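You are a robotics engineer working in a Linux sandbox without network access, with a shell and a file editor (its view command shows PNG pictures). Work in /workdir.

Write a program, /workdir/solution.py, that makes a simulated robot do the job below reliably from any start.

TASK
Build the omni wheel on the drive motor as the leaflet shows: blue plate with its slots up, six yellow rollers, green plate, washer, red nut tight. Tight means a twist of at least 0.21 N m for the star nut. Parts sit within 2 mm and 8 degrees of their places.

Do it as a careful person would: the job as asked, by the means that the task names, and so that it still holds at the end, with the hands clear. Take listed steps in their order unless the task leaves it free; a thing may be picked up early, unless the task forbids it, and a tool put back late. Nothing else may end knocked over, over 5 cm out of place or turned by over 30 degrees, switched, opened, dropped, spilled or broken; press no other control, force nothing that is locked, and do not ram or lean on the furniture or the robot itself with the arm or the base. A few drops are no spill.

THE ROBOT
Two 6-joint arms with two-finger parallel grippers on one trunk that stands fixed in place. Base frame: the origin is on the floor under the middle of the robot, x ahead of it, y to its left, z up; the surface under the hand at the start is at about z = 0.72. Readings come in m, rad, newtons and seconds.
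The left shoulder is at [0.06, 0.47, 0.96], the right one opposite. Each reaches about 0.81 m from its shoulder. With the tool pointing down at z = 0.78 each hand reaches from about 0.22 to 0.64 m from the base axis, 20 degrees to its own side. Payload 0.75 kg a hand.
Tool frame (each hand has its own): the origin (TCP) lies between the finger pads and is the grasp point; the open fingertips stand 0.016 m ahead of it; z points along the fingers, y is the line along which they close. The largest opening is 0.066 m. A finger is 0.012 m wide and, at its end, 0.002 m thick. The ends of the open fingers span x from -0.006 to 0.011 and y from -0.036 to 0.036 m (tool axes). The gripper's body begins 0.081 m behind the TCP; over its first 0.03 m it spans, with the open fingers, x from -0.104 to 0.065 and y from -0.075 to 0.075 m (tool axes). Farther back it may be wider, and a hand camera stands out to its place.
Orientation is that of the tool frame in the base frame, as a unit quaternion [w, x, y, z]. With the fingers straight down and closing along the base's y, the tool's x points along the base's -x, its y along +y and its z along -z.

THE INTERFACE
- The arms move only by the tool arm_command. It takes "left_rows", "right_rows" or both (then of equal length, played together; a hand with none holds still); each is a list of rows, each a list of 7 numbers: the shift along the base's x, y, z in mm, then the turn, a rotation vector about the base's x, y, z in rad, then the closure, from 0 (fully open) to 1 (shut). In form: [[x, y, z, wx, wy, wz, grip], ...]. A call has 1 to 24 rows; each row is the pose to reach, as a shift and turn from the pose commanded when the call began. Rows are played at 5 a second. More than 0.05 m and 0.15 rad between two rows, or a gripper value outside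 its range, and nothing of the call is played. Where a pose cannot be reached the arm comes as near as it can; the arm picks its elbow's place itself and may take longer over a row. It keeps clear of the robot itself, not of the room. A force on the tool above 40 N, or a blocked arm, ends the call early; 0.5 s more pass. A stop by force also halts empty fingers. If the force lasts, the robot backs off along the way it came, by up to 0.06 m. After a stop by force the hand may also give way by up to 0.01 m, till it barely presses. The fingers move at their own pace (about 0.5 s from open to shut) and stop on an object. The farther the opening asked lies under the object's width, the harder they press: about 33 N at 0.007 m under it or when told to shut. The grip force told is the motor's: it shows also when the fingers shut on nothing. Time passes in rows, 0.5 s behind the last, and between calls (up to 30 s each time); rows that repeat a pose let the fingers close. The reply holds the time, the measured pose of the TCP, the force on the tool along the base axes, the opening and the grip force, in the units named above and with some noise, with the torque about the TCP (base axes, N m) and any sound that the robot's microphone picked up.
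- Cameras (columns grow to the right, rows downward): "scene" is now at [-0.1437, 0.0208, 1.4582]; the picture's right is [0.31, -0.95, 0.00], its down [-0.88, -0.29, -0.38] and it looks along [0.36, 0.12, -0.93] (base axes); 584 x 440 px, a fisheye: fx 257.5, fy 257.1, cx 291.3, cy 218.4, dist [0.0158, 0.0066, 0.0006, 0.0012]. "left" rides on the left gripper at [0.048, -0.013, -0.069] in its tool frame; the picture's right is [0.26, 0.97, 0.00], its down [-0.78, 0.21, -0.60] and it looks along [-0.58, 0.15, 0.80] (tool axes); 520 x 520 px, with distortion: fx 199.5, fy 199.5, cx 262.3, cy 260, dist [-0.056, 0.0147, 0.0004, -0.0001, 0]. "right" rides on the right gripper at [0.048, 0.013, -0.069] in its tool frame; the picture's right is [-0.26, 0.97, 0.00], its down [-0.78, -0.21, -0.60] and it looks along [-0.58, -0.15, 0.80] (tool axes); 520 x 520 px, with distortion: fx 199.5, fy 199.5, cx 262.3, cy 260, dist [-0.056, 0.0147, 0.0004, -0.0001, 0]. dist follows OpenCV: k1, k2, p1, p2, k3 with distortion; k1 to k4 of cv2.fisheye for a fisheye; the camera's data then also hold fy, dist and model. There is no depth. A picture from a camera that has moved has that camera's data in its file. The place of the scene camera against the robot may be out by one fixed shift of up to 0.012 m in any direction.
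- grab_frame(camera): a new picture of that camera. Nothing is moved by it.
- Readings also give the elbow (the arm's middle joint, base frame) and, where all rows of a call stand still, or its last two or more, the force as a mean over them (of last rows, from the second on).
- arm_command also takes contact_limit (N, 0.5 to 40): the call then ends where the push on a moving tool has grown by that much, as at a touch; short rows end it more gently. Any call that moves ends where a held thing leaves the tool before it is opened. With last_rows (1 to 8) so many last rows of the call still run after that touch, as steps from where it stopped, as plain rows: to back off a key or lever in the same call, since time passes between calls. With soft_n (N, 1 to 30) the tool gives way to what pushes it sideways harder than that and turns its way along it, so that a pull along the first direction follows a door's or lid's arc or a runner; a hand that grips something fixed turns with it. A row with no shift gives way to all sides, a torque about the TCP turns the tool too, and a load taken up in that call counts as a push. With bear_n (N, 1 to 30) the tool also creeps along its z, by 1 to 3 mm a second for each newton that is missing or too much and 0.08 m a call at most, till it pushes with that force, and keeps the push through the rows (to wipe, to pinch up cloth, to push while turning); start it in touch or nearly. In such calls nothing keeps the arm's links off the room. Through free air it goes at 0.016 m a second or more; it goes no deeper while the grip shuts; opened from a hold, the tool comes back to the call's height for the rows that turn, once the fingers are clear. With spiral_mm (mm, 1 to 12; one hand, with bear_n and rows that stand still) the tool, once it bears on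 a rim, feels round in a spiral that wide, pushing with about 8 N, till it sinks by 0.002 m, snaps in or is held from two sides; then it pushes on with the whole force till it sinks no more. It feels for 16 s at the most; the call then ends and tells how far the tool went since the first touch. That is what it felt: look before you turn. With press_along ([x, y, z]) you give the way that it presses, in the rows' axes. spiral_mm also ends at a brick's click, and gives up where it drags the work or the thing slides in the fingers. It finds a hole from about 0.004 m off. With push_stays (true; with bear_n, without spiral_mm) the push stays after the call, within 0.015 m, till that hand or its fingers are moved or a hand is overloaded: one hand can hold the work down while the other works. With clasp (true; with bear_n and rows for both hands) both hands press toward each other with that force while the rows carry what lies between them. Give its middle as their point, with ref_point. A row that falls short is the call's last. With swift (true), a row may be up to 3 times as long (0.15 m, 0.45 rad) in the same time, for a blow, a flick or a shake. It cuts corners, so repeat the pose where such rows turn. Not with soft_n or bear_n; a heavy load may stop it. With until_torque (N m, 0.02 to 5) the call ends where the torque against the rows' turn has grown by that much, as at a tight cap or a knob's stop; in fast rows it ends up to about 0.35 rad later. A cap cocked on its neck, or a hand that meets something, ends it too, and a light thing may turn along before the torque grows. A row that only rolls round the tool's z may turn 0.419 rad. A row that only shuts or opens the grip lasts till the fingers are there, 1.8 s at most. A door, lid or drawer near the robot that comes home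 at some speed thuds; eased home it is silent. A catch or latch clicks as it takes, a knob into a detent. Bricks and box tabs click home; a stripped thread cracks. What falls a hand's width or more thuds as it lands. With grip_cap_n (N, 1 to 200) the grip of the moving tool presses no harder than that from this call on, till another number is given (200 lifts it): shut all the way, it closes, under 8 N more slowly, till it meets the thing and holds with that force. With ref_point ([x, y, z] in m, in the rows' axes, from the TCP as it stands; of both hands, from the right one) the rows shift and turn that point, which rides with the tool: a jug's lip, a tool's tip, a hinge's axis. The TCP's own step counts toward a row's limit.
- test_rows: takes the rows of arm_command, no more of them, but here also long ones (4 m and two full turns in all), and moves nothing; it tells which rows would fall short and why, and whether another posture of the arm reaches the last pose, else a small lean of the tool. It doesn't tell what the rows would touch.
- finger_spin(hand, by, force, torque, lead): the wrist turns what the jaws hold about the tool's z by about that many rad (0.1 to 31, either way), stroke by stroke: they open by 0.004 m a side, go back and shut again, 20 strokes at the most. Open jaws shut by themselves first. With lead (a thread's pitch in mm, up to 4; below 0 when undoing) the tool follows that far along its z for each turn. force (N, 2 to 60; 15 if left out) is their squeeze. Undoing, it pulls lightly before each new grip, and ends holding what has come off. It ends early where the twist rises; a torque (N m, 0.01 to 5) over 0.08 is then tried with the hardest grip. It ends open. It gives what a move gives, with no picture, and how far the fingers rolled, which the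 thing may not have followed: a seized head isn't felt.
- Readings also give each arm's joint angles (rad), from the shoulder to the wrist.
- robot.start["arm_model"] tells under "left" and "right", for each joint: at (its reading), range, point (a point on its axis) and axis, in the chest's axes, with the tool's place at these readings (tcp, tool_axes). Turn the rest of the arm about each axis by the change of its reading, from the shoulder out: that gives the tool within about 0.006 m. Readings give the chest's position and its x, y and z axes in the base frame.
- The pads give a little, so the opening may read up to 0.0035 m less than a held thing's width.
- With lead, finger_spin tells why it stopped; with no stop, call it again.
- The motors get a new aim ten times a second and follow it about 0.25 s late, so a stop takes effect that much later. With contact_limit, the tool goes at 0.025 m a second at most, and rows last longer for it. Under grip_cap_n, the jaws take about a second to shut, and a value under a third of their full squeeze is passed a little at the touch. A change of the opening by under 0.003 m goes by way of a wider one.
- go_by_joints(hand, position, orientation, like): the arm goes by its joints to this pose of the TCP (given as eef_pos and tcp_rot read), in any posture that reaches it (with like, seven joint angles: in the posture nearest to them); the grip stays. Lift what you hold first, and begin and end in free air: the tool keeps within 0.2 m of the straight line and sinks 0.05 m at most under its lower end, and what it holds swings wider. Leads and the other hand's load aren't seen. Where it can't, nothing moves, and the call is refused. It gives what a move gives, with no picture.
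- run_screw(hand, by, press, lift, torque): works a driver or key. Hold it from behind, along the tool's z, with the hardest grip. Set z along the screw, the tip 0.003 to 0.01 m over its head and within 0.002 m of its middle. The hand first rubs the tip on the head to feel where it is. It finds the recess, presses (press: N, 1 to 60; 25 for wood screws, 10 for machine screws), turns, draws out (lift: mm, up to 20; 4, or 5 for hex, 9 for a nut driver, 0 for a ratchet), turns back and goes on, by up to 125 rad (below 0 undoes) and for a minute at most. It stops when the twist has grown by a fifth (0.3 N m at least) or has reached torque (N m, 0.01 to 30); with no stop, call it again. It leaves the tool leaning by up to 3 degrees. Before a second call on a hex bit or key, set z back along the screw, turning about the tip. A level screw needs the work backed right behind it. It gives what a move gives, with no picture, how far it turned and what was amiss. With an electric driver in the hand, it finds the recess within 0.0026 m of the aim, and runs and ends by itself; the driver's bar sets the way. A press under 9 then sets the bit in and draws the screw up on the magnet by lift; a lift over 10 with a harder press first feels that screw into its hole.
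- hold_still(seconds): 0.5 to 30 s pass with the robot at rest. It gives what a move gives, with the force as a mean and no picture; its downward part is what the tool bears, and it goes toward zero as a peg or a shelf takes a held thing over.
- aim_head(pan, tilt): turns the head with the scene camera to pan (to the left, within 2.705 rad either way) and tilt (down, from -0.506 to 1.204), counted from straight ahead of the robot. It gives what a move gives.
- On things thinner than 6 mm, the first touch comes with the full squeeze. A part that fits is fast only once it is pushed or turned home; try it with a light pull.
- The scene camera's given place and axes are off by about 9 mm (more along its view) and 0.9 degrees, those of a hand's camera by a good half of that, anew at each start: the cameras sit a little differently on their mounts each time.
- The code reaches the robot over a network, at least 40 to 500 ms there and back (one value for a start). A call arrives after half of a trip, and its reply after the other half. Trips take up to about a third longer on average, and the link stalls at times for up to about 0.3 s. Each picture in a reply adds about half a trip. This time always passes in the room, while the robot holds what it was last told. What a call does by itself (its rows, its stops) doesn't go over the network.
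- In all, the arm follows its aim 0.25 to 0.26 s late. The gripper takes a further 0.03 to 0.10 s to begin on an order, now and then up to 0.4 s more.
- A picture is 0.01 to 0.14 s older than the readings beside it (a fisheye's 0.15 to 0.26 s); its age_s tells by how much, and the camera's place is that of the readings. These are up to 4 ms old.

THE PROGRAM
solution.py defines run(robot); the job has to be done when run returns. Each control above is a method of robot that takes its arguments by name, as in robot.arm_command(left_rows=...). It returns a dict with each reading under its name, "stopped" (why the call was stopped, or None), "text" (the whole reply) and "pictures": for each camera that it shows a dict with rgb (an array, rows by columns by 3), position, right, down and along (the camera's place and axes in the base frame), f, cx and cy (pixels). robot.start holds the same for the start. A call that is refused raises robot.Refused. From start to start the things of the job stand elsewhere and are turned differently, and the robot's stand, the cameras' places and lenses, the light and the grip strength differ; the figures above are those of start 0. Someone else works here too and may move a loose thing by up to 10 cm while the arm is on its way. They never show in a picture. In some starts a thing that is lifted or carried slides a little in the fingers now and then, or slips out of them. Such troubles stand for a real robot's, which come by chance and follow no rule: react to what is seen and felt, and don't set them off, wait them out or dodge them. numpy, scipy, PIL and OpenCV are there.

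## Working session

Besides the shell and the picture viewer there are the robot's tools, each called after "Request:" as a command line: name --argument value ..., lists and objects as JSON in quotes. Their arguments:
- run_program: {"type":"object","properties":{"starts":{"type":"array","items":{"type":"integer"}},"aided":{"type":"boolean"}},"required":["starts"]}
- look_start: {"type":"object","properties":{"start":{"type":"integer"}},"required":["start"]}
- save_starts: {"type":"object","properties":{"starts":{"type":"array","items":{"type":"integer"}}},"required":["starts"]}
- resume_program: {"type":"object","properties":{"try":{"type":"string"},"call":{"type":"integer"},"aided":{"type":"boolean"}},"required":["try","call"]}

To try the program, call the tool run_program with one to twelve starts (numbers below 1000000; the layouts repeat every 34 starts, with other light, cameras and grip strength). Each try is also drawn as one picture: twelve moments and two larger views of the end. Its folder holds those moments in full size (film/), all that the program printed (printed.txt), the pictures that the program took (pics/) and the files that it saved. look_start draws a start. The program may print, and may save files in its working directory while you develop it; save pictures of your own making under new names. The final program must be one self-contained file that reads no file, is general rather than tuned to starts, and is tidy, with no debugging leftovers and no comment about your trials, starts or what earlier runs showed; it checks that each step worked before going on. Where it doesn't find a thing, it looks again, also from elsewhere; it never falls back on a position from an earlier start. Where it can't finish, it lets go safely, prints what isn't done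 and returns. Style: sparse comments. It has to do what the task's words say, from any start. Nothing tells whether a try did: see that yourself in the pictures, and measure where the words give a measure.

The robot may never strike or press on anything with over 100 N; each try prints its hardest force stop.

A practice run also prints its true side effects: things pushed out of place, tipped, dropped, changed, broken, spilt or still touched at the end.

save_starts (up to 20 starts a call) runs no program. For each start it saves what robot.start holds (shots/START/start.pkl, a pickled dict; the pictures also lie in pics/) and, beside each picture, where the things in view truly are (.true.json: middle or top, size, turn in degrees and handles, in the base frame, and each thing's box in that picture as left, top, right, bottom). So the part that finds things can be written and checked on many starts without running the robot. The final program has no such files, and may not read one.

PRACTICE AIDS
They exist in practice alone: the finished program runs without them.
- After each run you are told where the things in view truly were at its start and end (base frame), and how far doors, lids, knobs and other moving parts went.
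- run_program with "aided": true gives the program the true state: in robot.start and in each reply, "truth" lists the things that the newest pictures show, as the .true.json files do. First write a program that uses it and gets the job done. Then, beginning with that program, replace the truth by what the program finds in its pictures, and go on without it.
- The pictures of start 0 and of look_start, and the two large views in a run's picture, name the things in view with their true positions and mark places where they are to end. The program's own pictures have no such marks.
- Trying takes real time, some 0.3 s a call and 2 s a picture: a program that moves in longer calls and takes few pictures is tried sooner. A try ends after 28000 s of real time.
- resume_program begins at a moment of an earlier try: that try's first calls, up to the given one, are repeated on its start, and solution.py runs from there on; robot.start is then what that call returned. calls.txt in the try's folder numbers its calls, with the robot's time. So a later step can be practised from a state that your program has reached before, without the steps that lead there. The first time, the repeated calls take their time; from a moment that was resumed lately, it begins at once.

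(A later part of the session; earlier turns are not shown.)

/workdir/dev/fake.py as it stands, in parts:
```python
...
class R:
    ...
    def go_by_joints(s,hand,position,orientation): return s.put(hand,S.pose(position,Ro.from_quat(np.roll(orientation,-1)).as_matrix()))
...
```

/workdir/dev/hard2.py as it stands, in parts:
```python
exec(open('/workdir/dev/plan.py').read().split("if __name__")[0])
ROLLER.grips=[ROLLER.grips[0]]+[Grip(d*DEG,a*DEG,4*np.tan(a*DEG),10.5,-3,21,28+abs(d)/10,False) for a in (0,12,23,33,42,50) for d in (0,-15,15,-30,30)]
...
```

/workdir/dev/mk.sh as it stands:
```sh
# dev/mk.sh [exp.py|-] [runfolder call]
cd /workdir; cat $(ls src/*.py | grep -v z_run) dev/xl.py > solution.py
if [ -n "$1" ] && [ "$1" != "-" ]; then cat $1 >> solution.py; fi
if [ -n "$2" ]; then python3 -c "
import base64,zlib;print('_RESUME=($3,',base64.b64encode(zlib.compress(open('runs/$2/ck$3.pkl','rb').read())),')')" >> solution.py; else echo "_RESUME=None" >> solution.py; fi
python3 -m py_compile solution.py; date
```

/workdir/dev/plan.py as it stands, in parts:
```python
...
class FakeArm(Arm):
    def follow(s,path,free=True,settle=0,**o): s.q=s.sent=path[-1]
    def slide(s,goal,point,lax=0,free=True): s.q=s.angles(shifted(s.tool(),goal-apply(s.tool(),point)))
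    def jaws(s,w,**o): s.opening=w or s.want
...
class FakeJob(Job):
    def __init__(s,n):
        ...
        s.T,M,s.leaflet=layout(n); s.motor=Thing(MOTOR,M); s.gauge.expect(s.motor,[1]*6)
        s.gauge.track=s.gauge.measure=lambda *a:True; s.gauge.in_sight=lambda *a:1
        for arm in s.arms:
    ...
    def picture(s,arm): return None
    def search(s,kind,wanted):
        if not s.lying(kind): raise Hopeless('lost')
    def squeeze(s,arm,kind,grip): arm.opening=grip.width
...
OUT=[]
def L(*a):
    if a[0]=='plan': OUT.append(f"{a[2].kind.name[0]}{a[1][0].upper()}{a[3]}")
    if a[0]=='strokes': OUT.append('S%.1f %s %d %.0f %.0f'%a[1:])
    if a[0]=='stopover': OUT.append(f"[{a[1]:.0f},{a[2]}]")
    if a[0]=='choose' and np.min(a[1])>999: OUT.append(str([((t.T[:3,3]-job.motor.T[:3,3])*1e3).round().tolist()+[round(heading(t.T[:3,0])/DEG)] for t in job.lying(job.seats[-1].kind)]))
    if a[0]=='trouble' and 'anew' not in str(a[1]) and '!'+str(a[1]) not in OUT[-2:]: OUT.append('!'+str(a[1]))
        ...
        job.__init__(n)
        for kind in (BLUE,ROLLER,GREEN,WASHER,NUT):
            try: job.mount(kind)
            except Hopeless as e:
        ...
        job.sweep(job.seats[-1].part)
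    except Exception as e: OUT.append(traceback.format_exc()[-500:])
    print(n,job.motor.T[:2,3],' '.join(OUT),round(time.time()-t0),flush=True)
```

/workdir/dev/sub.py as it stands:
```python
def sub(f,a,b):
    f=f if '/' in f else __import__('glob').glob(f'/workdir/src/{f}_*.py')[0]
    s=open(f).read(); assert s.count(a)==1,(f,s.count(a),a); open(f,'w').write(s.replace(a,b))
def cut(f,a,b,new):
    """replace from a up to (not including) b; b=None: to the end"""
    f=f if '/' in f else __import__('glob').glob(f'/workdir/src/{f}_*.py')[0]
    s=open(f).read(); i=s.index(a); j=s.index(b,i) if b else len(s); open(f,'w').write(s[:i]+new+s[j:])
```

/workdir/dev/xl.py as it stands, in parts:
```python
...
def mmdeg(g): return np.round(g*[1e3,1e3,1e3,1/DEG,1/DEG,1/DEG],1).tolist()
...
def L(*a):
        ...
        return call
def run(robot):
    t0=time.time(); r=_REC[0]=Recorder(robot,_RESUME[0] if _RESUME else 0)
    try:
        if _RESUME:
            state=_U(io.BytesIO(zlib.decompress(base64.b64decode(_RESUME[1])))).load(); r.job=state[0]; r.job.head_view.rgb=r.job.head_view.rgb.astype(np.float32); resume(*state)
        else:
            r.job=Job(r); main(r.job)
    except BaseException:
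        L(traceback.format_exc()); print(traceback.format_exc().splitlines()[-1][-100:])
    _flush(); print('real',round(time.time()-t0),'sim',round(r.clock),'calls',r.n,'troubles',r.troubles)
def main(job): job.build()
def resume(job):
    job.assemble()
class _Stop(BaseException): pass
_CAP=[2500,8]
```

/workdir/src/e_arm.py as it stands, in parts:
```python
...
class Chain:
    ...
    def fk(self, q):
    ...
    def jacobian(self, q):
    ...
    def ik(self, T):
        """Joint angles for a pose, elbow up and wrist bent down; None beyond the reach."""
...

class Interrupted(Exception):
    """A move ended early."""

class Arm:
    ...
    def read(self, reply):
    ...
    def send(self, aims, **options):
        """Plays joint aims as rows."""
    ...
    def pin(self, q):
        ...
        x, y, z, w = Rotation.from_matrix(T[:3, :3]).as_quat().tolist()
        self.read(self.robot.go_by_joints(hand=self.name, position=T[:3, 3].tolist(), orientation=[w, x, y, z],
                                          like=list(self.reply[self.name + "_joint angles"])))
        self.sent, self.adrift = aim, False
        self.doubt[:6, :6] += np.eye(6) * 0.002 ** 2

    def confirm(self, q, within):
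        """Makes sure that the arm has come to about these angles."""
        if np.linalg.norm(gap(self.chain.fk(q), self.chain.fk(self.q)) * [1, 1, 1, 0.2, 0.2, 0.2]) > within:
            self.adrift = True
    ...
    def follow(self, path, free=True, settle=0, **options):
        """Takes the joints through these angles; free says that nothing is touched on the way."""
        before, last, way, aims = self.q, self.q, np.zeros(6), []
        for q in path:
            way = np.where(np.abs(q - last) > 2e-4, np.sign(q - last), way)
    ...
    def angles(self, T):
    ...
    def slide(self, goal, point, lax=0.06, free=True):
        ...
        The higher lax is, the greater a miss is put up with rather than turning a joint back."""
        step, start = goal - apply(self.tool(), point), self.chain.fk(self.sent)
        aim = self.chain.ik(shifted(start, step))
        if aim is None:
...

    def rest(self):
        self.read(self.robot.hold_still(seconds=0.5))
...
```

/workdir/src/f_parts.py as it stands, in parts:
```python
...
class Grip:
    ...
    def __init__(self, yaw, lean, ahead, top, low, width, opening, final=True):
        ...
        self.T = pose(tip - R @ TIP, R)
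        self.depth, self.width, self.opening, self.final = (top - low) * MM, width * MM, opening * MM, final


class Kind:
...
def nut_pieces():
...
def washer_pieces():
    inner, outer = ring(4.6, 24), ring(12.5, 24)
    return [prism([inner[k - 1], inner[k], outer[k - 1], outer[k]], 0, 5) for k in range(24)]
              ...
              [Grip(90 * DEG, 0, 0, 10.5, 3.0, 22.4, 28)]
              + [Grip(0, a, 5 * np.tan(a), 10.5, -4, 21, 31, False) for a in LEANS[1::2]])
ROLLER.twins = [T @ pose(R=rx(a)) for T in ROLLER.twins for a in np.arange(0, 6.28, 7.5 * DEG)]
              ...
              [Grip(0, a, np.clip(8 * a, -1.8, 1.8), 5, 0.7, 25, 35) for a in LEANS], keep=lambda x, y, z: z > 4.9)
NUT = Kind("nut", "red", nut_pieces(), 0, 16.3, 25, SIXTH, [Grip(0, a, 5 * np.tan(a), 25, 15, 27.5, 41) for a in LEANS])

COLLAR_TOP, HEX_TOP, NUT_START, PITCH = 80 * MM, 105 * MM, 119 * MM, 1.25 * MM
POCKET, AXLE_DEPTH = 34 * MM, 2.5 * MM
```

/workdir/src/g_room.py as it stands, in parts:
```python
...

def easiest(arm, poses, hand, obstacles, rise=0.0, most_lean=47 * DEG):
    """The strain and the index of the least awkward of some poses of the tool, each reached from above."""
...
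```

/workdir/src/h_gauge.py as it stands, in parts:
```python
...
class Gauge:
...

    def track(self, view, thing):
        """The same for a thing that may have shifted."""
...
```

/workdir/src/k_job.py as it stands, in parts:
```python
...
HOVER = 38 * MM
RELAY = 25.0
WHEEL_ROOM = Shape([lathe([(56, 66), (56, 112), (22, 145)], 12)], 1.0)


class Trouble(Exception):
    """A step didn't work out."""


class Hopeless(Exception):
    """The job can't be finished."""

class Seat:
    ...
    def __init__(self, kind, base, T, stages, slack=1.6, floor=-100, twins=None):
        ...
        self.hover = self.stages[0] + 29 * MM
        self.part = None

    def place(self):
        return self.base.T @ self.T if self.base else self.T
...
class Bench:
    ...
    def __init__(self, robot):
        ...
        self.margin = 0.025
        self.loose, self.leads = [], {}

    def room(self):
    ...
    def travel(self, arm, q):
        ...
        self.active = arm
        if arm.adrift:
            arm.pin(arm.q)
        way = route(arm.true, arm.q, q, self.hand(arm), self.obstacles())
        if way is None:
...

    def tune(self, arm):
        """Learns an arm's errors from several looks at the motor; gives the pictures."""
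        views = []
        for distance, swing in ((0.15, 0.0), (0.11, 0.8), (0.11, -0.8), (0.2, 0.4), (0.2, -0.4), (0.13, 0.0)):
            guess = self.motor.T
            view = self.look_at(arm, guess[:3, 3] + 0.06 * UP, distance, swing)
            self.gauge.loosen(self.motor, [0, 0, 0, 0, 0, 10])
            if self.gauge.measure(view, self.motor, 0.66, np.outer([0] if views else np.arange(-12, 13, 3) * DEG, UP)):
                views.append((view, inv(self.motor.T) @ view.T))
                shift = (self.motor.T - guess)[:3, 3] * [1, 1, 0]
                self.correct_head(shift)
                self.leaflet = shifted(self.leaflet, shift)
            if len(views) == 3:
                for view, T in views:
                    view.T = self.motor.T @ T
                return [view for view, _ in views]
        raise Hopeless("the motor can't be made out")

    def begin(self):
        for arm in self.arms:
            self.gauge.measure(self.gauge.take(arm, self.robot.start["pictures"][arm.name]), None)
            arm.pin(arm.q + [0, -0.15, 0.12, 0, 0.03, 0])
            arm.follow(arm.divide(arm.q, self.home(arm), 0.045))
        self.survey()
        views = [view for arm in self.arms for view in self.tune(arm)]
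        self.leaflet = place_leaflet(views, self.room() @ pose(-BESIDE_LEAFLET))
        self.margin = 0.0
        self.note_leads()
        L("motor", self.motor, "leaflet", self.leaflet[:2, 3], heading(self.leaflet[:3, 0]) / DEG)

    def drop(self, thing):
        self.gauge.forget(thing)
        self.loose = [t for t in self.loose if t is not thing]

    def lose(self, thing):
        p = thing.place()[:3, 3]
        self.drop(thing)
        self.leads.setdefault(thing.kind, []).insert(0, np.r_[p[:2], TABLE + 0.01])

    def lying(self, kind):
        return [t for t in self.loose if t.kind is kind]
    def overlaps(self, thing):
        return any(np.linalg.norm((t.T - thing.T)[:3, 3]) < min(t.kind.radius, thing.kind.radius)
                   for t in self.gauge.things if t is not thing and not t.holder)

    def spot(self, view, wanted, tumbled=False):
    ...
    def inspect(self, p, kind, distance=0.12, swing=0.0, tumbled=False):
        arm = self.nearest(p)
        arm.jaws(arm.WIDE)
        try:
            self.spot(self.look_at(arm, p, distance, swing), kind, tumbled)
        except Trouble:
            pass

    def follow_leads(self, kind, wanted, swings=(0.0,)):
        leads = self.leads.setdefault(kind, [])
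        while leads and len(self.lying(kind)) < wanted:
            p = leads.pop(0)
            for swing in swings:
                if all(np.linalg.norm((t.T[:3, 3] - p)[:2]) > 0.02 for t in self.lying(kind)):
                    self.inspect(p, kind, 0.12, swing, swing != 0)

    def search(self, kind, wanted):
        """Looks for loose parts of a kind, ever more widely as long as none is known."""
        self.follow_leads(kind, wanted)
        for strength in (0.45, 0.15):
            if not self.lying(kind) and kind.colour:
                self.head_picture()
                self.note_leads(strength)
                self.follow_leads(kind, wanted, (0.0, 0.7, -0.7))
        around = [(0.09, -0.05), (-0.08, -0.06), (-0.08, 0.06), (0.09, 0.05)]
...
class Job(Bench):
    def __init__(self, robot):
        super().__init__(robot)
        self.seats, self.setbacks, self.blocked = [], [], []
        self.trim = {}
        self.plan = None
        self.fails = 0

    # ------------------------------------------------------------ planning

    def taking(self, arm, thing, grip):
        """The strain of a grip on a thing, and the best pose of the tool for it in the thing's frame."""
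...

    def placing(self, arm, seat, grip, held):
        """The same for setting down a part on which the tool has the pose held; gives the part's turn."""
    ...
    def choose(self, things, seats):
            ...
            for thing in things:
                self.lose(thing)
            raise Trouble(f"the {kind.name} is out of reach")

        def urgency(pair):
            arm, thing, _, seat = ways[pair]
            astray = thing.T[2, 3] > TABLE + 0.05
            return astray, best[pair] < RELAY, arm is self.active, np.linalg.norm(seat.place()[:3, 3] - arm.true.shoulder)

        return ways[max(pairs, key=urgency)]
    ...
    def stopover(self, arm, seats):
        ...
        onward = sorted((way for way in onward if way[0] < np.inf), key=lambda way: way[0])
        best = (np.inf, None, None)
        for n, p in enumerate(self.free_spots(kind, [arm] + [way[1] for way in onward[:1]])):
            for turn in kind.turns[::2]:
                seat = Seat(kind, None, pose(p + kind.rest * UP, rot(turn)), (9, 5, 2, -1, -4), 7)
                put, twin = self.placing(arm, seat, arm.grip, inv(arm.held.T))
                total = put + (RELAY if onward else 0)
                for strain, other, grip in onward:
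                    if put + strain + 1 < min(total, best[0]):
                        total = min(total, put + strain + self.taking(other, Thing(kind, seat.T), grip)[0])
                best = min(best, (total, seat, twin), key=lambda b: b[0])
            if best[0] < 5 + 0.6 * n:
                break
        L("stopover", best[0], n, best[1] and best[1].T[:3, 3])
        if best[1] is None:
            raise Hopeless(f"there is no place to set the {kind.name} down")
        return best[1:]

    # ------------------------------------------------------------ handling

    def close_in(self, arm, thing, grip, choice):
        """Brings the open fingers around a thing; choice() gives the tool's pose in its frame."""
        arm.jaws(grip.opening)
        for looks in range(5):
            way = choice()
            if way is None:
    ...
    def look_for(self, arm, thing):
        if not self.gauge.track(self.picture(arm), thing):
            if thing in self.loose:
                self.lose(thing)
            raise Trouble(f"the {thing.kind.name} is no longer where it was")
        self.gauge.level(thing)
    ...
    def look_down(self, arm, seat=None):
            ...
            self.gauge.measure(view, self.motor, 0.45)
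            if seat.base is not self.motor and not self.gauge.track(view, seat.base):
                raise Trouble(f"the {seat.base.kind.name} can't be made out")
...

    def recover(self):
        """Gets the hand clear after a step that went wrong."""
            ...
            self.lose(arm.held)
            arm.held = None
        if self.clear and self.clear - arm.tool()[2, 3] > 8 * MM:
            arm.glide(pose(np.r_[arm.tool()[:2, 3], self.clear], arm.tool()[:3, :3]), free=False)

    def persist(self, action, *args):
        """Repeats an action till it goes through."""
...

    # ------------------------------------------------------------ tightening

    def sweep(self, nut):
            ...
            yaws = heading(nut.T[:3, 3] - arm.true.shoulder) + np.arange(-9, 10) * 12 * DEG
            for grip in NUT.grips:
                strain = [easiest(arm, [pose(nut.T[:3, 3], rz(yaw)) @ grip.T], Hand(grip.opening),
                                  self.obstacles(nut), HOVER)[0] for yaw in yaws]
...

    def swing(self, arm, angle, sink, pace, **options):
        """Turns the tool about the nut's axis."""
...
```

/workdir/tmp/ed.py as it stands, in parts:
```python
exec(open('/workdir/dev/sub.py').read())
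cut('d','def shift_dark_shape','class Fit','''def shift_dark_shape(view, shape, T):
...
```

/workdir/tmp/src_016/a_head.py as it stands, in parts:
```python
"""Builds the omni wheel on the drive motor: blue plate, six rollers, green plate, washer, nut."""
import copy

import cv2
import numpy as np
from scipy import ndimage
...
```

```bash
cd /workdir && cp -r src src_019 && cat > tmp/ed1.py <<'E'
exec(open('/workdir/dev/sub.py').read())
# ---- arm
sub('e','''        self.read(self.robot.go_by_joints(hand=self.name, position=T[:3, 3].tolist(), orientation=[w, x, y, z],
                                          like=list(self.reply[self.name + "_joint angles"])))
        self.sent, self.adrift = aim, False
''','''        try:
            self.read(self.robot.go_by_joints(hand=self.name, position=T[:3, 3].tolist(), orientation=[w, x, y, z],
                                              like=list(self.reply[self.name + "_joint angles"])))
            self.sent = aim
        except self.robot.Refused:
            L("pin refused")
        self.adrift = False
''')
sub('e','''        before, last, way, aims = self.q, self.q, np.zeros(6), []
''','''        if self.adrift:
            self.pin(self.q)
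        before, last, way, aims = self.q, self.q, np.zeros(6), []
''')
sub('e','''        step, start = goal - apply(self.tool(), point), self.chain.fk(self.sent)
''','''        if self.adrift:
            self.pin(self.q)
        step, start = goal - apply(self.tool(), point), self.chain.fk(self.sent)
''')
sub('e','''    def rest(self):''','''    def wiggle(self):
        """Rubs the tool round in a widening circle and to and fro about the vertical, by the wrist alone."""
        a = np.arange(1, 23) * np.pi / 4
        radius = np.interp(a, [0, 12, 16, 18], [1.5, 4.5, 4.5, 1]) * MM
        moves = np.c_[radius * np.cos(a), radius * np.sin(a), 10 * radius * np.sin(0.7 * a)]
        turns = moves @ np.linalg.pinv(self.chain.jacobian(self.q)[[0, 1, 5], 3:], 0.02).T
        self.send([self.sent + np.r_[0, 0, 0, turn] for turn in turns] + [self.sent])

    def rest(self):''')
# ---- parts
sub('f','''              + [Grip(0, a, 5 * np.tan(a), 10.5, -4, 21, 31, False) for a in LEANS[1::2]])''',
'''              + [Grip(yaw * DEG, a, 4 * np.tan(a), 10.5, -3.5, width, width + 9, False)
                 for yaw, width in ((0, 21), (-30, 23.5), (30, 23.5)) for a in LEANS[1::2]])''')
sub('f','''NUT = Kind("nut", "red", nut_pieces(), 0, 16.3, 25, SIXTH, [Grip(0, a, 5 * np.tan(a), 25, 15, 27.5, 41) for a in LEANS])''',
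'''NUT = Kind("nut", "red", nut_pieces(), 0, 16.3, 25, SIXTH,
           [Grip(0, a, 5 * np.tan(a), 25, 15, 27.5, 41) for a in LEANS]
           + [Grip(yaw * DEG, a, 4 * np.tan(a), 25, 17, 31, 41, False) for yaw in (-20, 20) for a in LEANS[-3:]])''')
sub('f','''COLLAR_TOP, HEX_TOP, NUT_START, PITCH = 80 * MM, 105 * MM, 119 * MM, 1.25 * MM''',
'''# Heights on the motor's shaft: the blue plate's top, the washer's underside, the nut's before it is turned.
BLUE_TOP, HUB_TOP, NUT_START, PITCH = 89.8 * MM, 106.3 * MM, 119 * MM, 1.25 * MM''')
# ---- room
cut('g','def easiest(',None,'''def easiest(arm, poses, hand, obstacles, rise=0.0, most_lean=47 * DEG, bold=False):
    """The strain and the index of the least awkward of some poses of the tool, each reached from above.

    If bold, a joint may come close to its limit and a finger may brush something, at a high strain."""
    least, brush = (0.02, 4.5 * MM) if bold else (0.08, -0.3 * MM)
    ranked = []
    for i, T in enumerate(poses):
        lean = np.arccos(np.clip(-T[2, 2], -1, 1))
        ease = arm.chain.ease(arm.true.ik(T)) if lean < most_lean else 0
        if ease > least:
            ranked.append((2 * lean ** 2, ease, i))
    best = (np.inf, None)
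    for strain, ease, i in sorted(ranked, key=lambda r: r[0] + 0.35 / r[1]):
        if strain + 0.35 / ease + 0.4 >= best[0]:
            break
        body, tips = hand.lowest(poses[i])
        if tips < TABLE - 0.5 * MM:
            continue
        qs = [arm.true.ik(shifted(poses[i], s * rise * UP)) for s in ((0, 0.15, 0.45, 1) if rise else (0,))]
        ease = min(map(arm.chain.ease, qs))
        if ease < least:
            continue
        wide, fine, _ = hand.clearance(arm.true, qs, obstacles)
        # Boards and things not yet seen are lower than this.
        wide, fine = min(wide.min(), 3 * (body - TABLE - 0.017)), fine.min()
        if wide > 1 * MM and fine > -brush:
            strain += 0.012 / (wide + 0.002) + 0.002 / (max(fine, 0) + 0.001) + 6 * max(0.3 - fine / MM, 0)
            best = min(best, (strain + 0.35 / ease, i))
    return best


''')
# ---- gauge
sub('h','''    def track(self, view, thing):''','''    def find_fingers(self, views, share):
        """Takes in where a camera sees its own fingers, from the picture that shows them best."""
        fit, view = max(((self.match(view, None), view) for view in views), key=lambda f: f[0].share)
        if fit.share >= share:
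            self.accept(view, None, fit)
        return fit.share >= share

    def track(self, view, thing):''')
# ---- job
sub('k','''WHEEL_ROOM = Shape([lathe([(56, 66), (56, 112), (22, 145)], 12)], 1.0)
''','''WHEEL = Shape([lathe([(46, 77), (46, 98), (16, 107)], 12)], 1.0)
WHEEL_ROOM = Shape([lathe([(56, 66), (56, 112), (22, 145)], 12)], 1.0)
ORDER = (BLUE, ROLLER, GREEN, WASHER, NUT)
''')
sub('k','''class Trouble(Exception):
    """A step didn't work out."""


''','')
sub('e','''class Interrupted(Exception):
    """A move ended early."""''','''class Trouble(Exception):
    """A step didn't work out."""


class Interrupted(Trouble):
    """A move ended early."""''')
sub('k','''        self.part = None

''','''        self.part, self.tries = None, 0

''')
sub('k','''        self.loose, self.leads = [], {}
''','''        self.loose, self.seats, self.leads = [], [], {}
        self.missing = False
''')
sub('k','''        if arm.adrift:
            arm.pin(arm.q)
        way =''','''        way =''')
cut('k','    def tune(self, arm):','    def lying(self, kind):','''    def tune(self, arm):
        """Learns an arm's errors from looks at the motor and at its own fingers.

        Gives the pictures that show the motor, or none if that didn't work."""
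        shots, views = [self.gauge.take(arm, self.robot.start["pictures"][arm.name])], []
        for distance, swing in ((0.15, 0.0), (0.11, 0.8), (0.11, -0.8), (0.2, 0.4), (0.2, -0.4), (0.13, 0.0)):
            guess = self.motor.T
            try:
                view = self.look_at(arm, guess[:3, 3] + 0.06 * UP, distance, swing)
            except Trouble:
                continue
            shots.append(view)
            self.gauge.loosen(self.motor, [0, 0, 0, 0, 0, 10])
            if self.gauge.measure(view, self.motor, 0.66, np.outer([0] if views else [-0.14, 0, 0.14], UP)):
                views.append((view, inv(self.motor.T) @ view.T))
                shift = (self.motor.T - guess)[:3, 3] * [1, 1, 0]
                self.correct_head(shift)
                self.leaflet = shifted(self.leaflet, shift)
            if len(views) > 2 and self.gauge.find_fingers(shots, 0.93):
                break
        else:
            if len(views) < 2 or not self.gauge.find_fingers(shots, 0.75):
                return []
        for view, T in views:
            view.T = self.motor.T @ T
        return [view for view, _ in views]

    def begin(self):
        for arm in self.arms:
            arm.pin(arm.q + [0, -0.15, 0.12, 0, 0.03, 0])
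            arm.follow(arm.divide(arm.q, self.home(arm), 0.045), False)
        self.survey()
        views = {arm: self.tune(arm) for arm in self.arms}
        self.arms = [arm for arm in self.arms if views[arm]]
        if not self.arms:
            raise Hopeless("the motor can't be made out")
        self.leaflet = place_leaflet(sum(views.values(), []), self.room() @ pose(-BESIDE_LEAFLET))
        self.margin = 0.0
        self.note_leads()
        L("motor", self.motor, "leaflet", self.leaflet[:2, 3], heading(self.leaflet[:3, 0]) / DEG, len(self.arms))

    def drop(self, thing):
        self.gauge.forget(thing)
        self.loose = [t for t in self.loose if t is not thing]
        for seat in self.seats:
            if seat.part is thing:
                seat.part = None

    def lose(self, thing):
        """Gives a thing up as missing; it will be looked for around where it was."""
        p = thing.place()[:3, 3]
        self.drop(thing)
        self.leads.setdefault(thing.kind, []).insert(0, np.r_[p[:2], TABLE + 0.01])
        self.missing |= np.linalg.norm((p - self.motor.T[:3, 3])[:2]) < 0.07

''')
sub('k','''        return any(np.linalg.norm((t.T - thing.T)[:3, 3]) < min(t.kind.radius, thing.kind.radius)
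                   for t in self.gauge.things if t is not thing and not t.holder)
''','''        others = [t for t in self.gauge.things if t is not thing and not t.holder]
        return any(np.linalg.norm((t.T - thing.T)[:3, 3]) < min(t.kind.radius, thing.kind.radius)
                   for t in others if t.kind is thing.kind or not self.aloft(t))

    @staticmethod
    def aloft(thing):
        return thing.T[2, 3] > TABLE + 0.05
''')
sub('k','''        arm.jaws(arm.WIDE)
        try:
            self.spot(self.look_at(arm, p, distance, swing), kind, tumbled)
        except Trouble:
            pass
''','''        arm.jaws(arm.WIDE)
        with suppress(Trouble):
            self.spot(self.look_at(arm, p, distance, swing), kind, tumbled)

    def look_at_wheel(self, swing):
        p = self.motor.T[:3, 3] + HUB_TOP * UP
        arm = self.nearest(p)
        arm.jaws(arm.WIDE)
        view = self.look_at(arm, p, 0.075, swing)
        self.gauge.measure(view, self.motor, 0.45)
        return view

    def scan(self, seats):
        """Looks for a missing part on or near these seats."""
        kind = seats[0].kind
        for swing in (0.7, -0.7):
            view = self.look_at_wheel(swing)
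            for seat in seats:
                for tumbled in (False, True):
                    self.identify(view, kind, seat.place()[:3, 3] + (kind.height / 2 - kind.rest) * UP, tumbled)
        self.missing = False
''')
sub('a','''import copy
''','''import copy
from contextlib import suppress
from itertools import islice
''')
sub('k','''    def search(self, kind, wanted):
        """Looks for loose parts of a kind, ever more widely as long as none is known."""
        self.follow_leads(kind, wanted)
''','''    def search(self, seats):
        """Looks for loose parts for these seats, ever more widely as long as none is known."""
        kind, wanted = seats[0].kind, len(seats)
        if self.missing:
            self.scan(seats)
        self.follow_leads(kind, wanted)
''')
sub('k','''        self.seats, self.setbacks, self.blocked = [], [], []
        self.trim = {}
        self.plan = None
        self.fails = 0
''','''        self.setbacks, self.blocked, self.trim = [], [], {}
        self.plan = None
        self.fails = 0
        self.tight = False
''')
cut('k','    def taking(self','    def placing(','''    def taking(self, arm, thing, grip, wheel=False):
        """The strain of a grip on a thing, and the best pose of the tool for it in the thing's frame."""
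        ways = [twin @ grip.T for twin in thing.kind.twins]
        obstacles = self.obstacles(thing) + [(WHEEL, self.room())] * wheel
        strain, i = easiest(arm, [thing.T @ T for T in ways], Hand(grip.opening), obstacles, HOVER, 52 * DEG, True)
        return strain + grip.skew, None if i is None else ways[i]

    def best_take(self, thing, wheel=False):
        """The least strain with which a thing can be taken, and the arm and the grip for it."""
        return min(((self.taking(arm, thing, grip, wheel)[0] + self.dislike(arm, grip, thing.T[:3, 3]), arm, grip)
                    for arm in self.arms for grip in thing.kind.grips), key=lambda way: way[0])

''')
sub('f','''        self.depth, self.width, self.opening, self.final = (top - low) * MM, width * MM, opening * MM, final
''','''        self.depth, self.width, self.opening, self.final = (top - low) * MM, width * MM, opening * MM, final
        self.skew = 0 if final else 5 * abs(yaw)
''')
sub('k','''            astray = thing.T[2, 3] > TABLE + 0.05
            return astray, best[pair] < RELAY, arm is self.active, np.linalg.norm(seat.place()[:3, 3] - arm.true.shoulder)
''','''            far = np.linalg.norm(seat.place()[:3, 3] - arm.true.shoulder)
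            return self.aloft(thing), best[pair] < RELAY, arm is self.active, far
''')
cut('k','        best = (np.inf, None, None)\n        for n, p in enumerate(self.free_spots','    # ------------------------------------------------------------ handling','''        best = (np.inf, None, None)
        # A part that has swung round in the fingers may have to be set down on its edge.
        for turns in (kind.turns[::2], kind.tumbles):
            for n, p in enumerate(islice(self.free_spots(kind, [arm] + [way[1] for way in onward[:1]]), 60)):
                for R in rot(turns):
                    tilt = np.hypot(*R[:2, 2])
                    up = kind.rest + kind.radius * tilt
                    seat = Seat(kind, None, pose(p + up * UP, R), (9, 3, -1.5), 6, -up / MM)
                    put, twin = self.placing(arm, seat, arm.grip, inv(arm.held.T))
                    put += 6 * tilt
                    total = put + (RELAY if onward else 0)
                    for strain, other, grip in onward:
                        if put + strain + 1 < min(total, best[0]):
                            lying = Thing(kind, pose(p + kind.rest * UP, rz(heading(R[:, 0]))))
                            total = min(total, put + strain + self.taking(other, lying, grip, not self.seats)[0])
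                    best = min(best, (total, seat, twin), key=lambda b: b[0])
                if best[0] < 5 + 0.6 * n:
                    break
            if best[1]:
                L("stopover", best[0], n, best[1].T[:3, 3])
                return best[1:]
        raise Hopeless(f"there is no place to set the {kind.name} down")

''')
sub('k','''            if thing in self.loose:
                self.lose(thing)
            raise Trouble(f"the {thing.kind.name} is no longer where it was")''','''            self.lose(thing)
            raise Trouble(f"the {thing.kind.name} is no longer where it was")''')
cut('k','            if seat.base is not self.motor and not self.gauge.track(view, seat.base):','    def recover(self):','''            if seat.base is not self.motor:
                self.gauge.loosen(seat.base, [0.3, 0.3, 0.1, 5, 5, 25])
                self.gauge.measure(view, seat.base, 0.5)

    def lower(self, arm, seat, twin):
        """Takes the part in the hand down to its seat."""
        thing = arm.held
        # The pictures tell least along the line of sight, so further tries vary the aim that way.
        sight = unit((seat.tool(twin @ inv(thing.T)) @ self.gauge.lens[arm.name])[:3, 2] * [1, 1, 0])
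        vary = (0, 1.2, -1.2, 0, 2.2, -2.2)[seat.tries % 6] * MM * sight

        def aim(up):
            return shifted(seat.tool(twin @ inv(thing.T), up), vary)

        def height():
            return thing.place()[2, 3] - apply(aim(0), thing.T[:3, 3])[2]

        self.travel(arm, arm.angles(aim(seat.hover)))
        self.look_down(arm, seat)
        arm.land(lambda: aim(seat.stages[0]), thing.T[:3, 3], 8, lambda: self.look_down(arm, seat),
                 (0.65 if seat.base else 2) * MM)
        seat.tries += 1
        for up in seat.stages[1:]:
            enough = max(up + 2.5 * MM, seat.slack) if up > seat.stages[-1] else seat.slack
            for push in range(3):
                arm.slide(apply(aim(up), thing.T[:3, 3]), thing.T[:3, 3], 0.2, False)
                if height() > enough and seat.base and (push or height() > up + 3.5 * MM):
                    L("wiggle", height() / MM)
                    arm.wiggle()
                    L("wiggled", height() / MM)
                if height() < enough or (push and height() > up + 3.5 * MM):
                    break
            if height() > enough:
                L("down", height() / MM)
                arm.relax()
                raise Trouble(f"the {thing.kind.name} doesn't go down")
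        L("down", height() / MM)

    def let_go(self, arm, seat):
        """Releases the part in the hand and rises; says whether it is then seen about there."""
        thing = arm.held
        arm.jaws(arm.grip.width + 5 * MM)
        thing.T, thing.holder, arm.held = thing.place(), None, None
        if seat.base:
            thing.T[2, 3] = seat.place()[2, 3]
        self.gauge.tie(thing, seat.base or self.motor, [1, 1, 2, 30, 30, 40])
        self.loose.append(thing)
        arm.glide(shifted(arm.tool(), seat.hover * UP), free=False)
        arm.jaws(arm.WIDE)
        view = self.picture(arm)
        self.review_base(view, seat)
        return self.gauge.track(view, thing)

    def review_base(self, view, seat):
        if seat.base not in (None, self.motor):
            self.gauge.loosen(seat.base, [0.4, 0.4, 0.1, 8, 8, 50])
            self.gauge.measure(view, seat.base, 0.5)

    def set_aside(self, arm, seats):
        thing = arm.held
        seat, twin = self.stopover(arm, seats)
        self.blocked.append((seat.T[:3, 3], 0.0))
        self.lower(arm, seat, twin)
        self.blocked.pop()
        if not self.let_go(arm, seat):
            self.lose(thing)

    def enter(self, thing, seats):
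        """Counts a part as built if it sits on one of the seats."""
        for seat in seats:
            if seat.part is None and np.linalg.norm((seat.place() - thing.T)[:3, 3]) < 0.012 and seat.holds(thing):
                seat.part = thing
                self.loose.remove(thing)
                return True
        return False

    def put(self, arm, seat, twin):
        thing = arm.held
        self.lower(arm, seat, twin)
        seen = self.let_go(arm, seat)
        for swing in (0.8, -0.8):
            if seen and self.enter(thing, [seat]):
                return
            self.gauge.loosen(thing, [1, 1, 2, 40, 40, 40])
            view = self.look_at_wheel(swing)
            self.review_base(view, seat)
            seen |= self.gauge.track(view, thing)
        if not seen:
            self.lose(thing)
        if not (seen and self.enter(thing, [seat])):
            raise Trouble(f"the {thing.kind.name} doesn't sit right")

    def check_rollers(self):
        """Makes sure that all rollers still lie in their slots."""
        unsure, amiss = [seat for seat in self.seats if seat.kind is ROLLER], set()
        for swing in (0.7, -0.7, 0):
            if unsure:
                view = self.look_at_wheel(swing)
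                self.review_base(view, unsure[0])
                shown = {seat for seat in unsure if self.gauge.in_sight(view, seat.part) > 0.4}
                right = {seat for seat in shown if self.gauge.track(view, seat.part) and seat.holds(seat.part)}
                unsure, amiss = [seat for seat in unsure if seat not in right], (amiss | shown) - right
        L("rollers", len(unsure), len(amiss))
        for seat in amiss:
            self.lose(seat.part)
        if amiss:
            raise Trouble("a roller has left its slots")

    def step(self, seats):
        """Takes one part a step nearer to one of these empty seats."""
        arm, kind = self.active, seats[0].kind
        if not (arm and arm.held):
            if kind is GREEN and not any(map(self.aloft, self.lying(kind))):
                self.check_rollers()
            self.search(seats)
            if any(self.enter(thing, seats) for thing in self.lying(kind)):
                return
            arm, thing, grip, self.plan = self.choose(self.lying(kind), seats)
            L("plan", arm.name, thing, kind.grips.index(grip), seats.index(self.plan))
            self.fetch(arm, thing, grip)
            L("checkpoint", self)
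        if arm.grip.final and self.fails % 4 < 3:
            for seat in sorted(seats, key=lambda s: s is not self.plan):
                _, twin = self.placing(arm, seat, arm.grip, inv(arm.held.T))
                if twin is not None:
                    return self.put(arm, seat, twin)
        self.set_aside(arm, seats)
        raise Trouble(f"the {kind.name} has to be gripped anew")

    def look_behind(self):
        """Finds the parts that lie close around the motor or behind it."""
        spots = [apply(self.room(), (0.085, y, 0)) for y in (-0.04, 0.04)]
        for p in sorted(spots, key=lambda p: self.nearest(p) is not self.active):
            self.inspect(p, BLUE, 0.14)
        for kind, leads in self.leads.items():
            for p in leads:
                known = any(np.linalg.norm((t.T[:3, 3] - p)[:2]) < 0.02 for t in self.lying(kind))
                if self.in_shadow(p) and kind is not BLUE and not known:
                    self.inspect(p, kind)

    def in_shadow(self, p):
        """Whether the wheel may be in the way of a hand that reaches for that point."""
        x, y, _ = apply(inv(self.room()), p)
        return x > -0.07 and abs(y) < 0.09 + 0.6 * max(x, 0)

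    def clear_way(self):
        """Sets aside one of the parts that would be hard to get at beside the wheel; says whether there was one."""
        arm = self.active
        if not (arm and arm.held):
            hard = []
            for thing in self.loose:
                if thing.kind is not BLUE and self.in_shadow(thing.T[:3, 3]):
                    later, now = self.best_take(thing, True), self.best_take(thing)
                    L("shadow", thing, round(now[0], 1), round(later[0], 1))
                    if now[0] + 4 < later[0]:
                        hard.append((*now, thing))
            if not hard:
                return False
            _, arm, grip, thing = min(hard, key=lambda way: way[0])
            L("plan", arm.name, thing, thing.kind.grips.index(grip), "aside")
            self.fetch(arm, thing, grip)
        plate = Thing(BLUE, self.seats_for(BLUE)[0].place())
        self.set_aside(arm, self.seats_for(arm.held.kind, plate))
        return True

''')
cut('k','    def persist(self','    # ------------------------------------------------------------ tightening','''    def persist(self, action):
        """Repeats an action till it goes through."""
        for self.fails in range(14):
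            try:
                if self.fails:
                    self.recover()
                L("checkpoint", self)
                return action()
            except (Trouble, self.robot.Refused) as trouble:
                L("trouble", trouble)
                reason = trouble
        raise Hopeless(reason)

    def seats_for(self, kind, plate=None):
        if kind is BLUE:
            return [Seat(kind, self.motor, pose(BLUE_TOP * UP, rz(SIXTH / 2)), (25.7, 18, 9, -0.5), 2)]
        if kind is ROLLER:
            pocket = pose((POCKET, 0, -AXLE_DEPTH), rz(np.pi / 2))
            return [Seat(kind, plate, twin @ pocket, (12.5, 6, -0.3), floor=AXLE_DEPTH / MM) for twin in BLUE.twins]
        if kind is GREEN:
            return [Seat(kind, plate, pose(0.4 * MM * UP), (17.1, 10, 4, -0.7))]
        if kind is WASHER:
            return [Seat(kind, self.motor, pose(HUB_TOP * UP), (20.2, 12, 3), 7, floor=0)]
        return [Seat(kind, self.motor, pose(NUT_START * UP), (8, 1, -1.5), 2.5, twins=WASHER.twins)]

    def advance(self):
        """Does the next step of the leaflet."""
        for kind in ORDER:
            if all(seat.kind is not kind for seat in self.seats):
                self.seats += self.seats_for(kind, self.seats and self.seats[0].part)
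            empty = [seat for seat in self.seats if seat.kind is kind and seat.part is None]
            if empty:
                return self.step(empty)
        self.tighten()

''')
sub('k','''            for grip in NUT.grips:
                strain =''','''            for grip in (grip for grip in NUT.grips if grip.final):
                strain =''')
cut('k','    def swing(self',None,'''    def about_nut(self, T, angle, sink=0.0):
        axis = pose(self.seats[-1].part.T[:3, 3])
        return axis @ pose(-sink * UP, rz(angle)) @ inv(axis) @ T

    def swing(self, arm, T, angle, pace, sink=0.0, **options):
        """Turns the tool about the nut's axis, from the pose T on."""
        shares = np.linspace(0, 1, 2 + int(abs(angle) / pace))[1:]
        arm.follow([arm.angles(self.about_nut(T, angle * s, sink * s)) for s in shares], False, **options)

    @staticmethod
    def twist(arm):
        return arm.reply[arm.name + "_ft_torque"][2]

    def firm_up(self, arm, idle):
        """Turns on in small steps; says whether the twist has risen enough above the idle one."""
        start, opening = arm.tool(), arm.opening
        path = [arm.angles(self.about_nut(start, -a * DEG)) for a in range(3, 40, 3)]
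        arm.follow(path[:1], False)
        for a, b in zip(path, path[1:]):
            arm.send([arm.sent + b - a] * 4)
            L("firm", round(gap(start, arm.tool())[5] / DEG, 1), self.twist(arm), arm.opening, arm.reply[arm.name + "_wrist_force"])
            if self.twist(arm) > idle + FIRM:
                return True
            if arm.opening > opening + 1.2 * MM:
                # The fingers begin to ride up the lobes.
                return self.twist(arm) > idle + 0.8 * FIRM
        return False

    def tighten(self):
        nut, cover = self.seats[-1].part, self.seats[-3].part
        arm, grip, end, room = self.sweep(nut)

        def length():
            return room - (end + room - heading(nut.T[:3, 0])) % SIXTH

        def start():
            return pose(nut.T[:3, 3], rz(end + length())) @ grip.T

        def height():
            return nut.T[2, 3] - cover.T[2, 3] - GREEN.height - WASHER.height

        self.setbacks.append((arm, grip, nut.T[:3, 3]))
        self.close_in(arm, nut, grip, lambda: inv(nut.T) @ start())
        heights, twists, met = [], [0.12], False
        while len(heights) < 60:
            heights.append(height())
            stalled = len(heights) > 5 and heights[-6] - height() < 0.6 * MM
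            self.squeeze(arm, NUT, grip)
            before, wanted, firm = arm.tool(), length(), False
            if met or (stalled and height() < 1.5 * MM):
                firm, met = self.firm_up(arm, np.median(twists)), False
            else:
                try:
                    self.swing(arm, before, -wanted, 0.11, (4 if stalled else 1) * MM, until_torque=0.15)
                    twists.append(self.twist(arm))
                    met = twists[-1] > np.median(twists) + 0.15
                except Interrupted:
                    met = True
            turned = gap(before, arm.tool())[5]
            L("stroke", len(heights), round(wanted / DEG), round(turned / DEG, 1), "height", round(height() / MM, 2), arm.opening,
              arm.reply[arm.name + "_ft_torque"], arm.reply[arm.name + "_wrist_force"], met, firm)
            if firm and height() > 2 * MM:
                # Stiff so high up, the nut has gone on askew.
                self.swing(arm, arm.tool(), end + wanted - heading(flat(end + wanted + turned)) + SIXTH / 2, 0.11)
                turned, firm = gap(before, arm.tool())[5], False
            arm.jaws(grip.opening)
            nut.T = nudged(nut.T, np.array([0, 0, turned * PITCH / (2 * np.pi), 0, 0, turned]))
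            if firm:
                self.tight = True
                return
            self.wind_back(arm, start())
            view = self.picture(arm)
            self.gauge.measure(view, cover, 0.45)
            self.gauge.loosen(nut, [0.1, 0.1, 0.2, 3, 3, 60])
            if not self.gauge.measure(view, nut, 0.45):
                raise Trouble("the nut can't be made out")
            L("miss", mmdeg(gap(arm.tool(), start())), nut)
            if abs(gap(arm.tool(), start())[5]) > 0.08:
                self.wind_back(arm, start())
            for _ in range(2):
                if np.linalg.norm(apply(start(), TIP) - apply(arm.tool(), TIP)) > 1.2 * MM:
                    arm.slide(apply(start(), TIP), TIP, 0.1, False)
            if len(heights) % 6 == 5:
                L("checkpoint", self)
        raise Hopeless("the nut doesn't come tight")

    def wind_back(self, arm, T):
        """Swings the open fingers round the nut to the pose T."""
        angle = gap(arm.tool(), T)[5]
        self.swing(arm, self.about_nut(T, -angle), angle, 0.13)

    # ------------------------------------------------------------ the whole

    def assemble(self):
        for _ in range(8):
            if self.seats or not self.persist(self.clear_way):
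                break
        for _ in range(30):
            if not self.tight:
                self.persist(self.advance)

    def build(self):
        self.begin()
        self.look_behind()
        self.assemble()

    def withdraw(self):
        """Sets down what is held and takes the hands clear."""
        self.recover()
        if self.active and self.active.held:
            self.set_aside(self.active, [])
        self.park()

    def undone(self):
        built = [seat.kind for seat in self.seats if seat.part]
        names = [kind.name + "s" * (kind is ROLLER) for kind in ORDER if built.count(kind) < (6 if kind is ROLLER else 1)]
        return ", ".join(names + ["tightening"])
''')
sub('k','''self.swing(arm, arm.tool(), end + wanted - heading(flat(end + wanted + turned)) + SIXTH / 2, 0.11)''','''self.swing(arm, arm.tool(), SIXTH / 2 - turned, 0.11)''')
sub('k','''RELAY = 25.0
''','''RELAY = 25.0
# The twist that counts as tight, with some to spare for the noise of the readings.
FIRM = 0.33
''')
open('/workdir/src/z_run.py','w').write('''def run(robot):
    job = Job(robot)
    try:
        job.build()
    except (Hopeless, Trouble, robot.Refused) as reason:
        print(f"Giving up: {reason}.")
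    try:
        job.persist(job.withdraw)
    except Hopeless as reason:
        print(f"The hands are not clear: {reason}.")
    print("The wheel is built and its nut is tight." if job.tight else f"Not done: {job.undone()}.")
''')
sub('/workdir/dev/xl.py','''def main(job): job.build()
def resume(job):
    job.assemble()
''','''def main(job):
    job.build(); job.persist(job.withdraw); print('tight',job.tight)
def resume(job):
    job.assemble(); job.persist(job.withdraw); print('tight',job.tight)
''')
E
python3 tmp/ed1.py && sh dev/mk.sh && grep -n "Interrupted\|HEX_TOP\|COLLAR_TOP\|look_around" src/*.py dev/plan.py
```

```text
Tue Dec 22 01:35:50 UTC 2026
src/e_arm.py:92:class Interrupted(Trouble):
src/e_arm.py:157:            raise Interrupted(self.reply["stopped"] or "out of reach")
src/e_arm.py:177:            raise Interrupted("the arm is held up")
src/e_arm.py:218:            raise Interrupted("out of reach")
src/e_arm.py:239:            raise Interrupted("out of reach")
src/e_arm.py:257:            raise Interrupted("out of reach")
src/e_arm.py:300:        raise Interrupted("the arm doesn't come to its aim")
src/k_job.py:742:                except Interrupted:
```

```bash
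cd /workdir && cat > tmp/ed2.py <<'E'
exec(open('/workdir/dev/sub.py').read())
sub('k','''            if seat.base is not self.motor:
                self.gauge.loosen(seat.base, [0.3, 0.3, 0.1, 5, 5, 25])
                self.gauge.measure(view, seat.base, 0.5)
''','''            self.review_base(view, seat)
''')
sub('k','''        if seat.base not in (None, self.motor):
            self.gauge.loosen(seat.base, [0.4, 0.4, 0.1, 8, 8, 50])
            self.gauge.measure(view, seat.base, 0.5)
''','''        """Measures the blue plate anew, which has some play on the shaft."""
        if seat.base and seat.kind is ROLLER:
            self.gauge.track(view, seat.base)
        elif seat.base and seat.kind is GREEN:
            self.gauge.loosen(seat.base, [0.3, 0.3, 0.1, 5, 5, 20])
            self.gauge.measure(view, seat.base, 0.5)
''')
sub('k','''                self.swing(arm, arm.tool(), SIXTH / 2 - turned, 0.11)
                turned, firm = gap(before, arm.tool())[5], False
''','''                askew += 1
                if askew > 3:
                    raise Hopeless("the nut binds before it is down")
                self.swing(arm, arm.tool(), room - wanted - turned, 0.11)
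                turned, firm = gap(before, arm.tool())[5], False
''')
sub('k','heights, twists, met = [], [0.12], False','heights, twists, met, askew = [], [0.12], False, 0')
sub('k','''            arm.held = None
        if self.clear and''','''            arm.held = None
        if not arm.held and arm.closure == 1:
            arm.jaws(arm.opening + 13 * MM)
        if self.clear and''')
sub('f','ring(4.6, 24), ring(12.5, 24)','ring(4.6, 24), ring(12.6, 24)')
s=open('/workdir/dev/plan.py').read()
s=s.replace('def search(s,kind,wanted):\n        if not s.lying(kind)','def check_rollers(s): pass\n    def tighten(s): s.sweep(s.seats[-1].part); s.tight=True\n    def search(s,seats):\n        kind=seats[0].kind\n        if not s.lying(kind)')
a=s.index("        for kind in (BLUE,ROLLER,GREEN,WASHER,NUT):\n            try"); b=s.index("    except Exception as e")
s=s[:a]+"        job.assemble()\n    except Hopeless as e: OUT.append('HOPELESS '+str(e))\n"+s[b:]
s=s.replace('''OUT.append(f"{a[2].kind.name[0]}{a[1][0].upper()}{a[3]}")''','''OUT.append(f"{a[2].kind.name[0]}{a[1][0].upper()}{a[3]}"+'*'*(a[4]=='aside'))
    if a[0]=='shadow' and a[3]>6: OUT.append(f"<{a[1].kind.name[0]} {a[2]:.0f}/{a[3]:.0f}>")''').replace("job.lying(job.seats[-1].kind)","job.loose if (t.T-job.motor.T)[0,3]>0")
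s=s.replace("s.gauge.in_sight=lambda *a:1","s.gauge.in_sight=lambda *a:1; s.gauge.level=lambda *a:1")
open('/workdir/dev/plan.py','w').write(s)
E
python3 tmp/ed2.py; cat dev/par.sh; (python3 dev/plan.py 1 21 5 25 > tmp/h1.txt &  python3 dev/plan.py 23 30 26 7 > tmp/h2.txt; wait); cat tmp/h1.txt tmp/h2.txt
```

```text
# dev/par.sh script : run over all layouts on 2 cores
cd /workdir; (python3 $1 $(seq 0 2 33) > tmp/p0.txt 2>&1 &  python3 $1 $(seq 1 2 33) > tmp/p1.txt 2>&1; wait); sort -n tmp/p0.txt tmp/p1.txt | cut -c1-400
1 [0.5   0.015] <r inf/inf> bR4 rR0 rL0 rL0 rL0 rR4 [7,3] rR0 [[61.0, 9.0, 13.0, -175], [111.0, -222.0, 0.0, -79]] !the roller is out of reach HOPELESS lost 19
21 [ 0.45  -0.035] <r 24/inf> <n 7/inf> nR13* !there is no clear way <r 24/inf> <n 10/inf> nR10* [5,1] <r 24/inf> rR2* [4,0] bR3 rR0 rR0 rL0 rL0 rL0 rL0 gR14 wR2 nR0 S1.8 right 3 -24 132 35
5 [0.5   0.015] <n 7/inf> nR11* [7,3] bR5 rR0 rR0 rR0 rL0 rL0 rL0 gR13 wR4 nR5 S4.9 left 5 -82 72 27
25 [ 0.45  -0.035] <r 8/inf> rR0* [3,0] bR2 rR0 rR0 rR0 rL0 rL0 rL0 gR2 wR2 nR4 S1.8 right 3 -12 132 27
23 [0.45  0.065] <r 8/inf> <r 18/inf> rL6* [4,0] <r 18/inf> rL9* [4,0] bR5 rL0 rL0 rL0 rL0 rL0 rL0 gR17 wR5 nL3 S1.4 left 2 -106 132 38
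30 [0.45  0.165] <r 2/inf> <g 8/8> rL0* [4,0] <g 8/8> bL4 rL0 rL0 rL0 rL0 rL0 rL0 gL25 wL6 nR5 [4,0] nL0 S1.0 left 2 -110 132 44
26 [0.45  0.165] <r 7/inf> rL6* [4,0] bL0 rL0 rL0 rL0 rL0 rL0 rL0 gL12 wL6 nL1 S1.0 left 2 -110 132 41
7 [ 0.45  -0.035] <r 6/inf> rR4* [4,0] bR3 rR0 rR0 rR0 rL0 rL0 rL0 gR10 wR0 nR0 S1.8 right 3 -12 132 40
```

```bash
cd /workdir
sh dev/mk.sh; (nohup sh dev/par.sh dev/plan.py > tmp/allplan.txt 2>&1 &) ; sleep 1
```

```text
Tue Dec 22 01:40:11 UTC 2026
```

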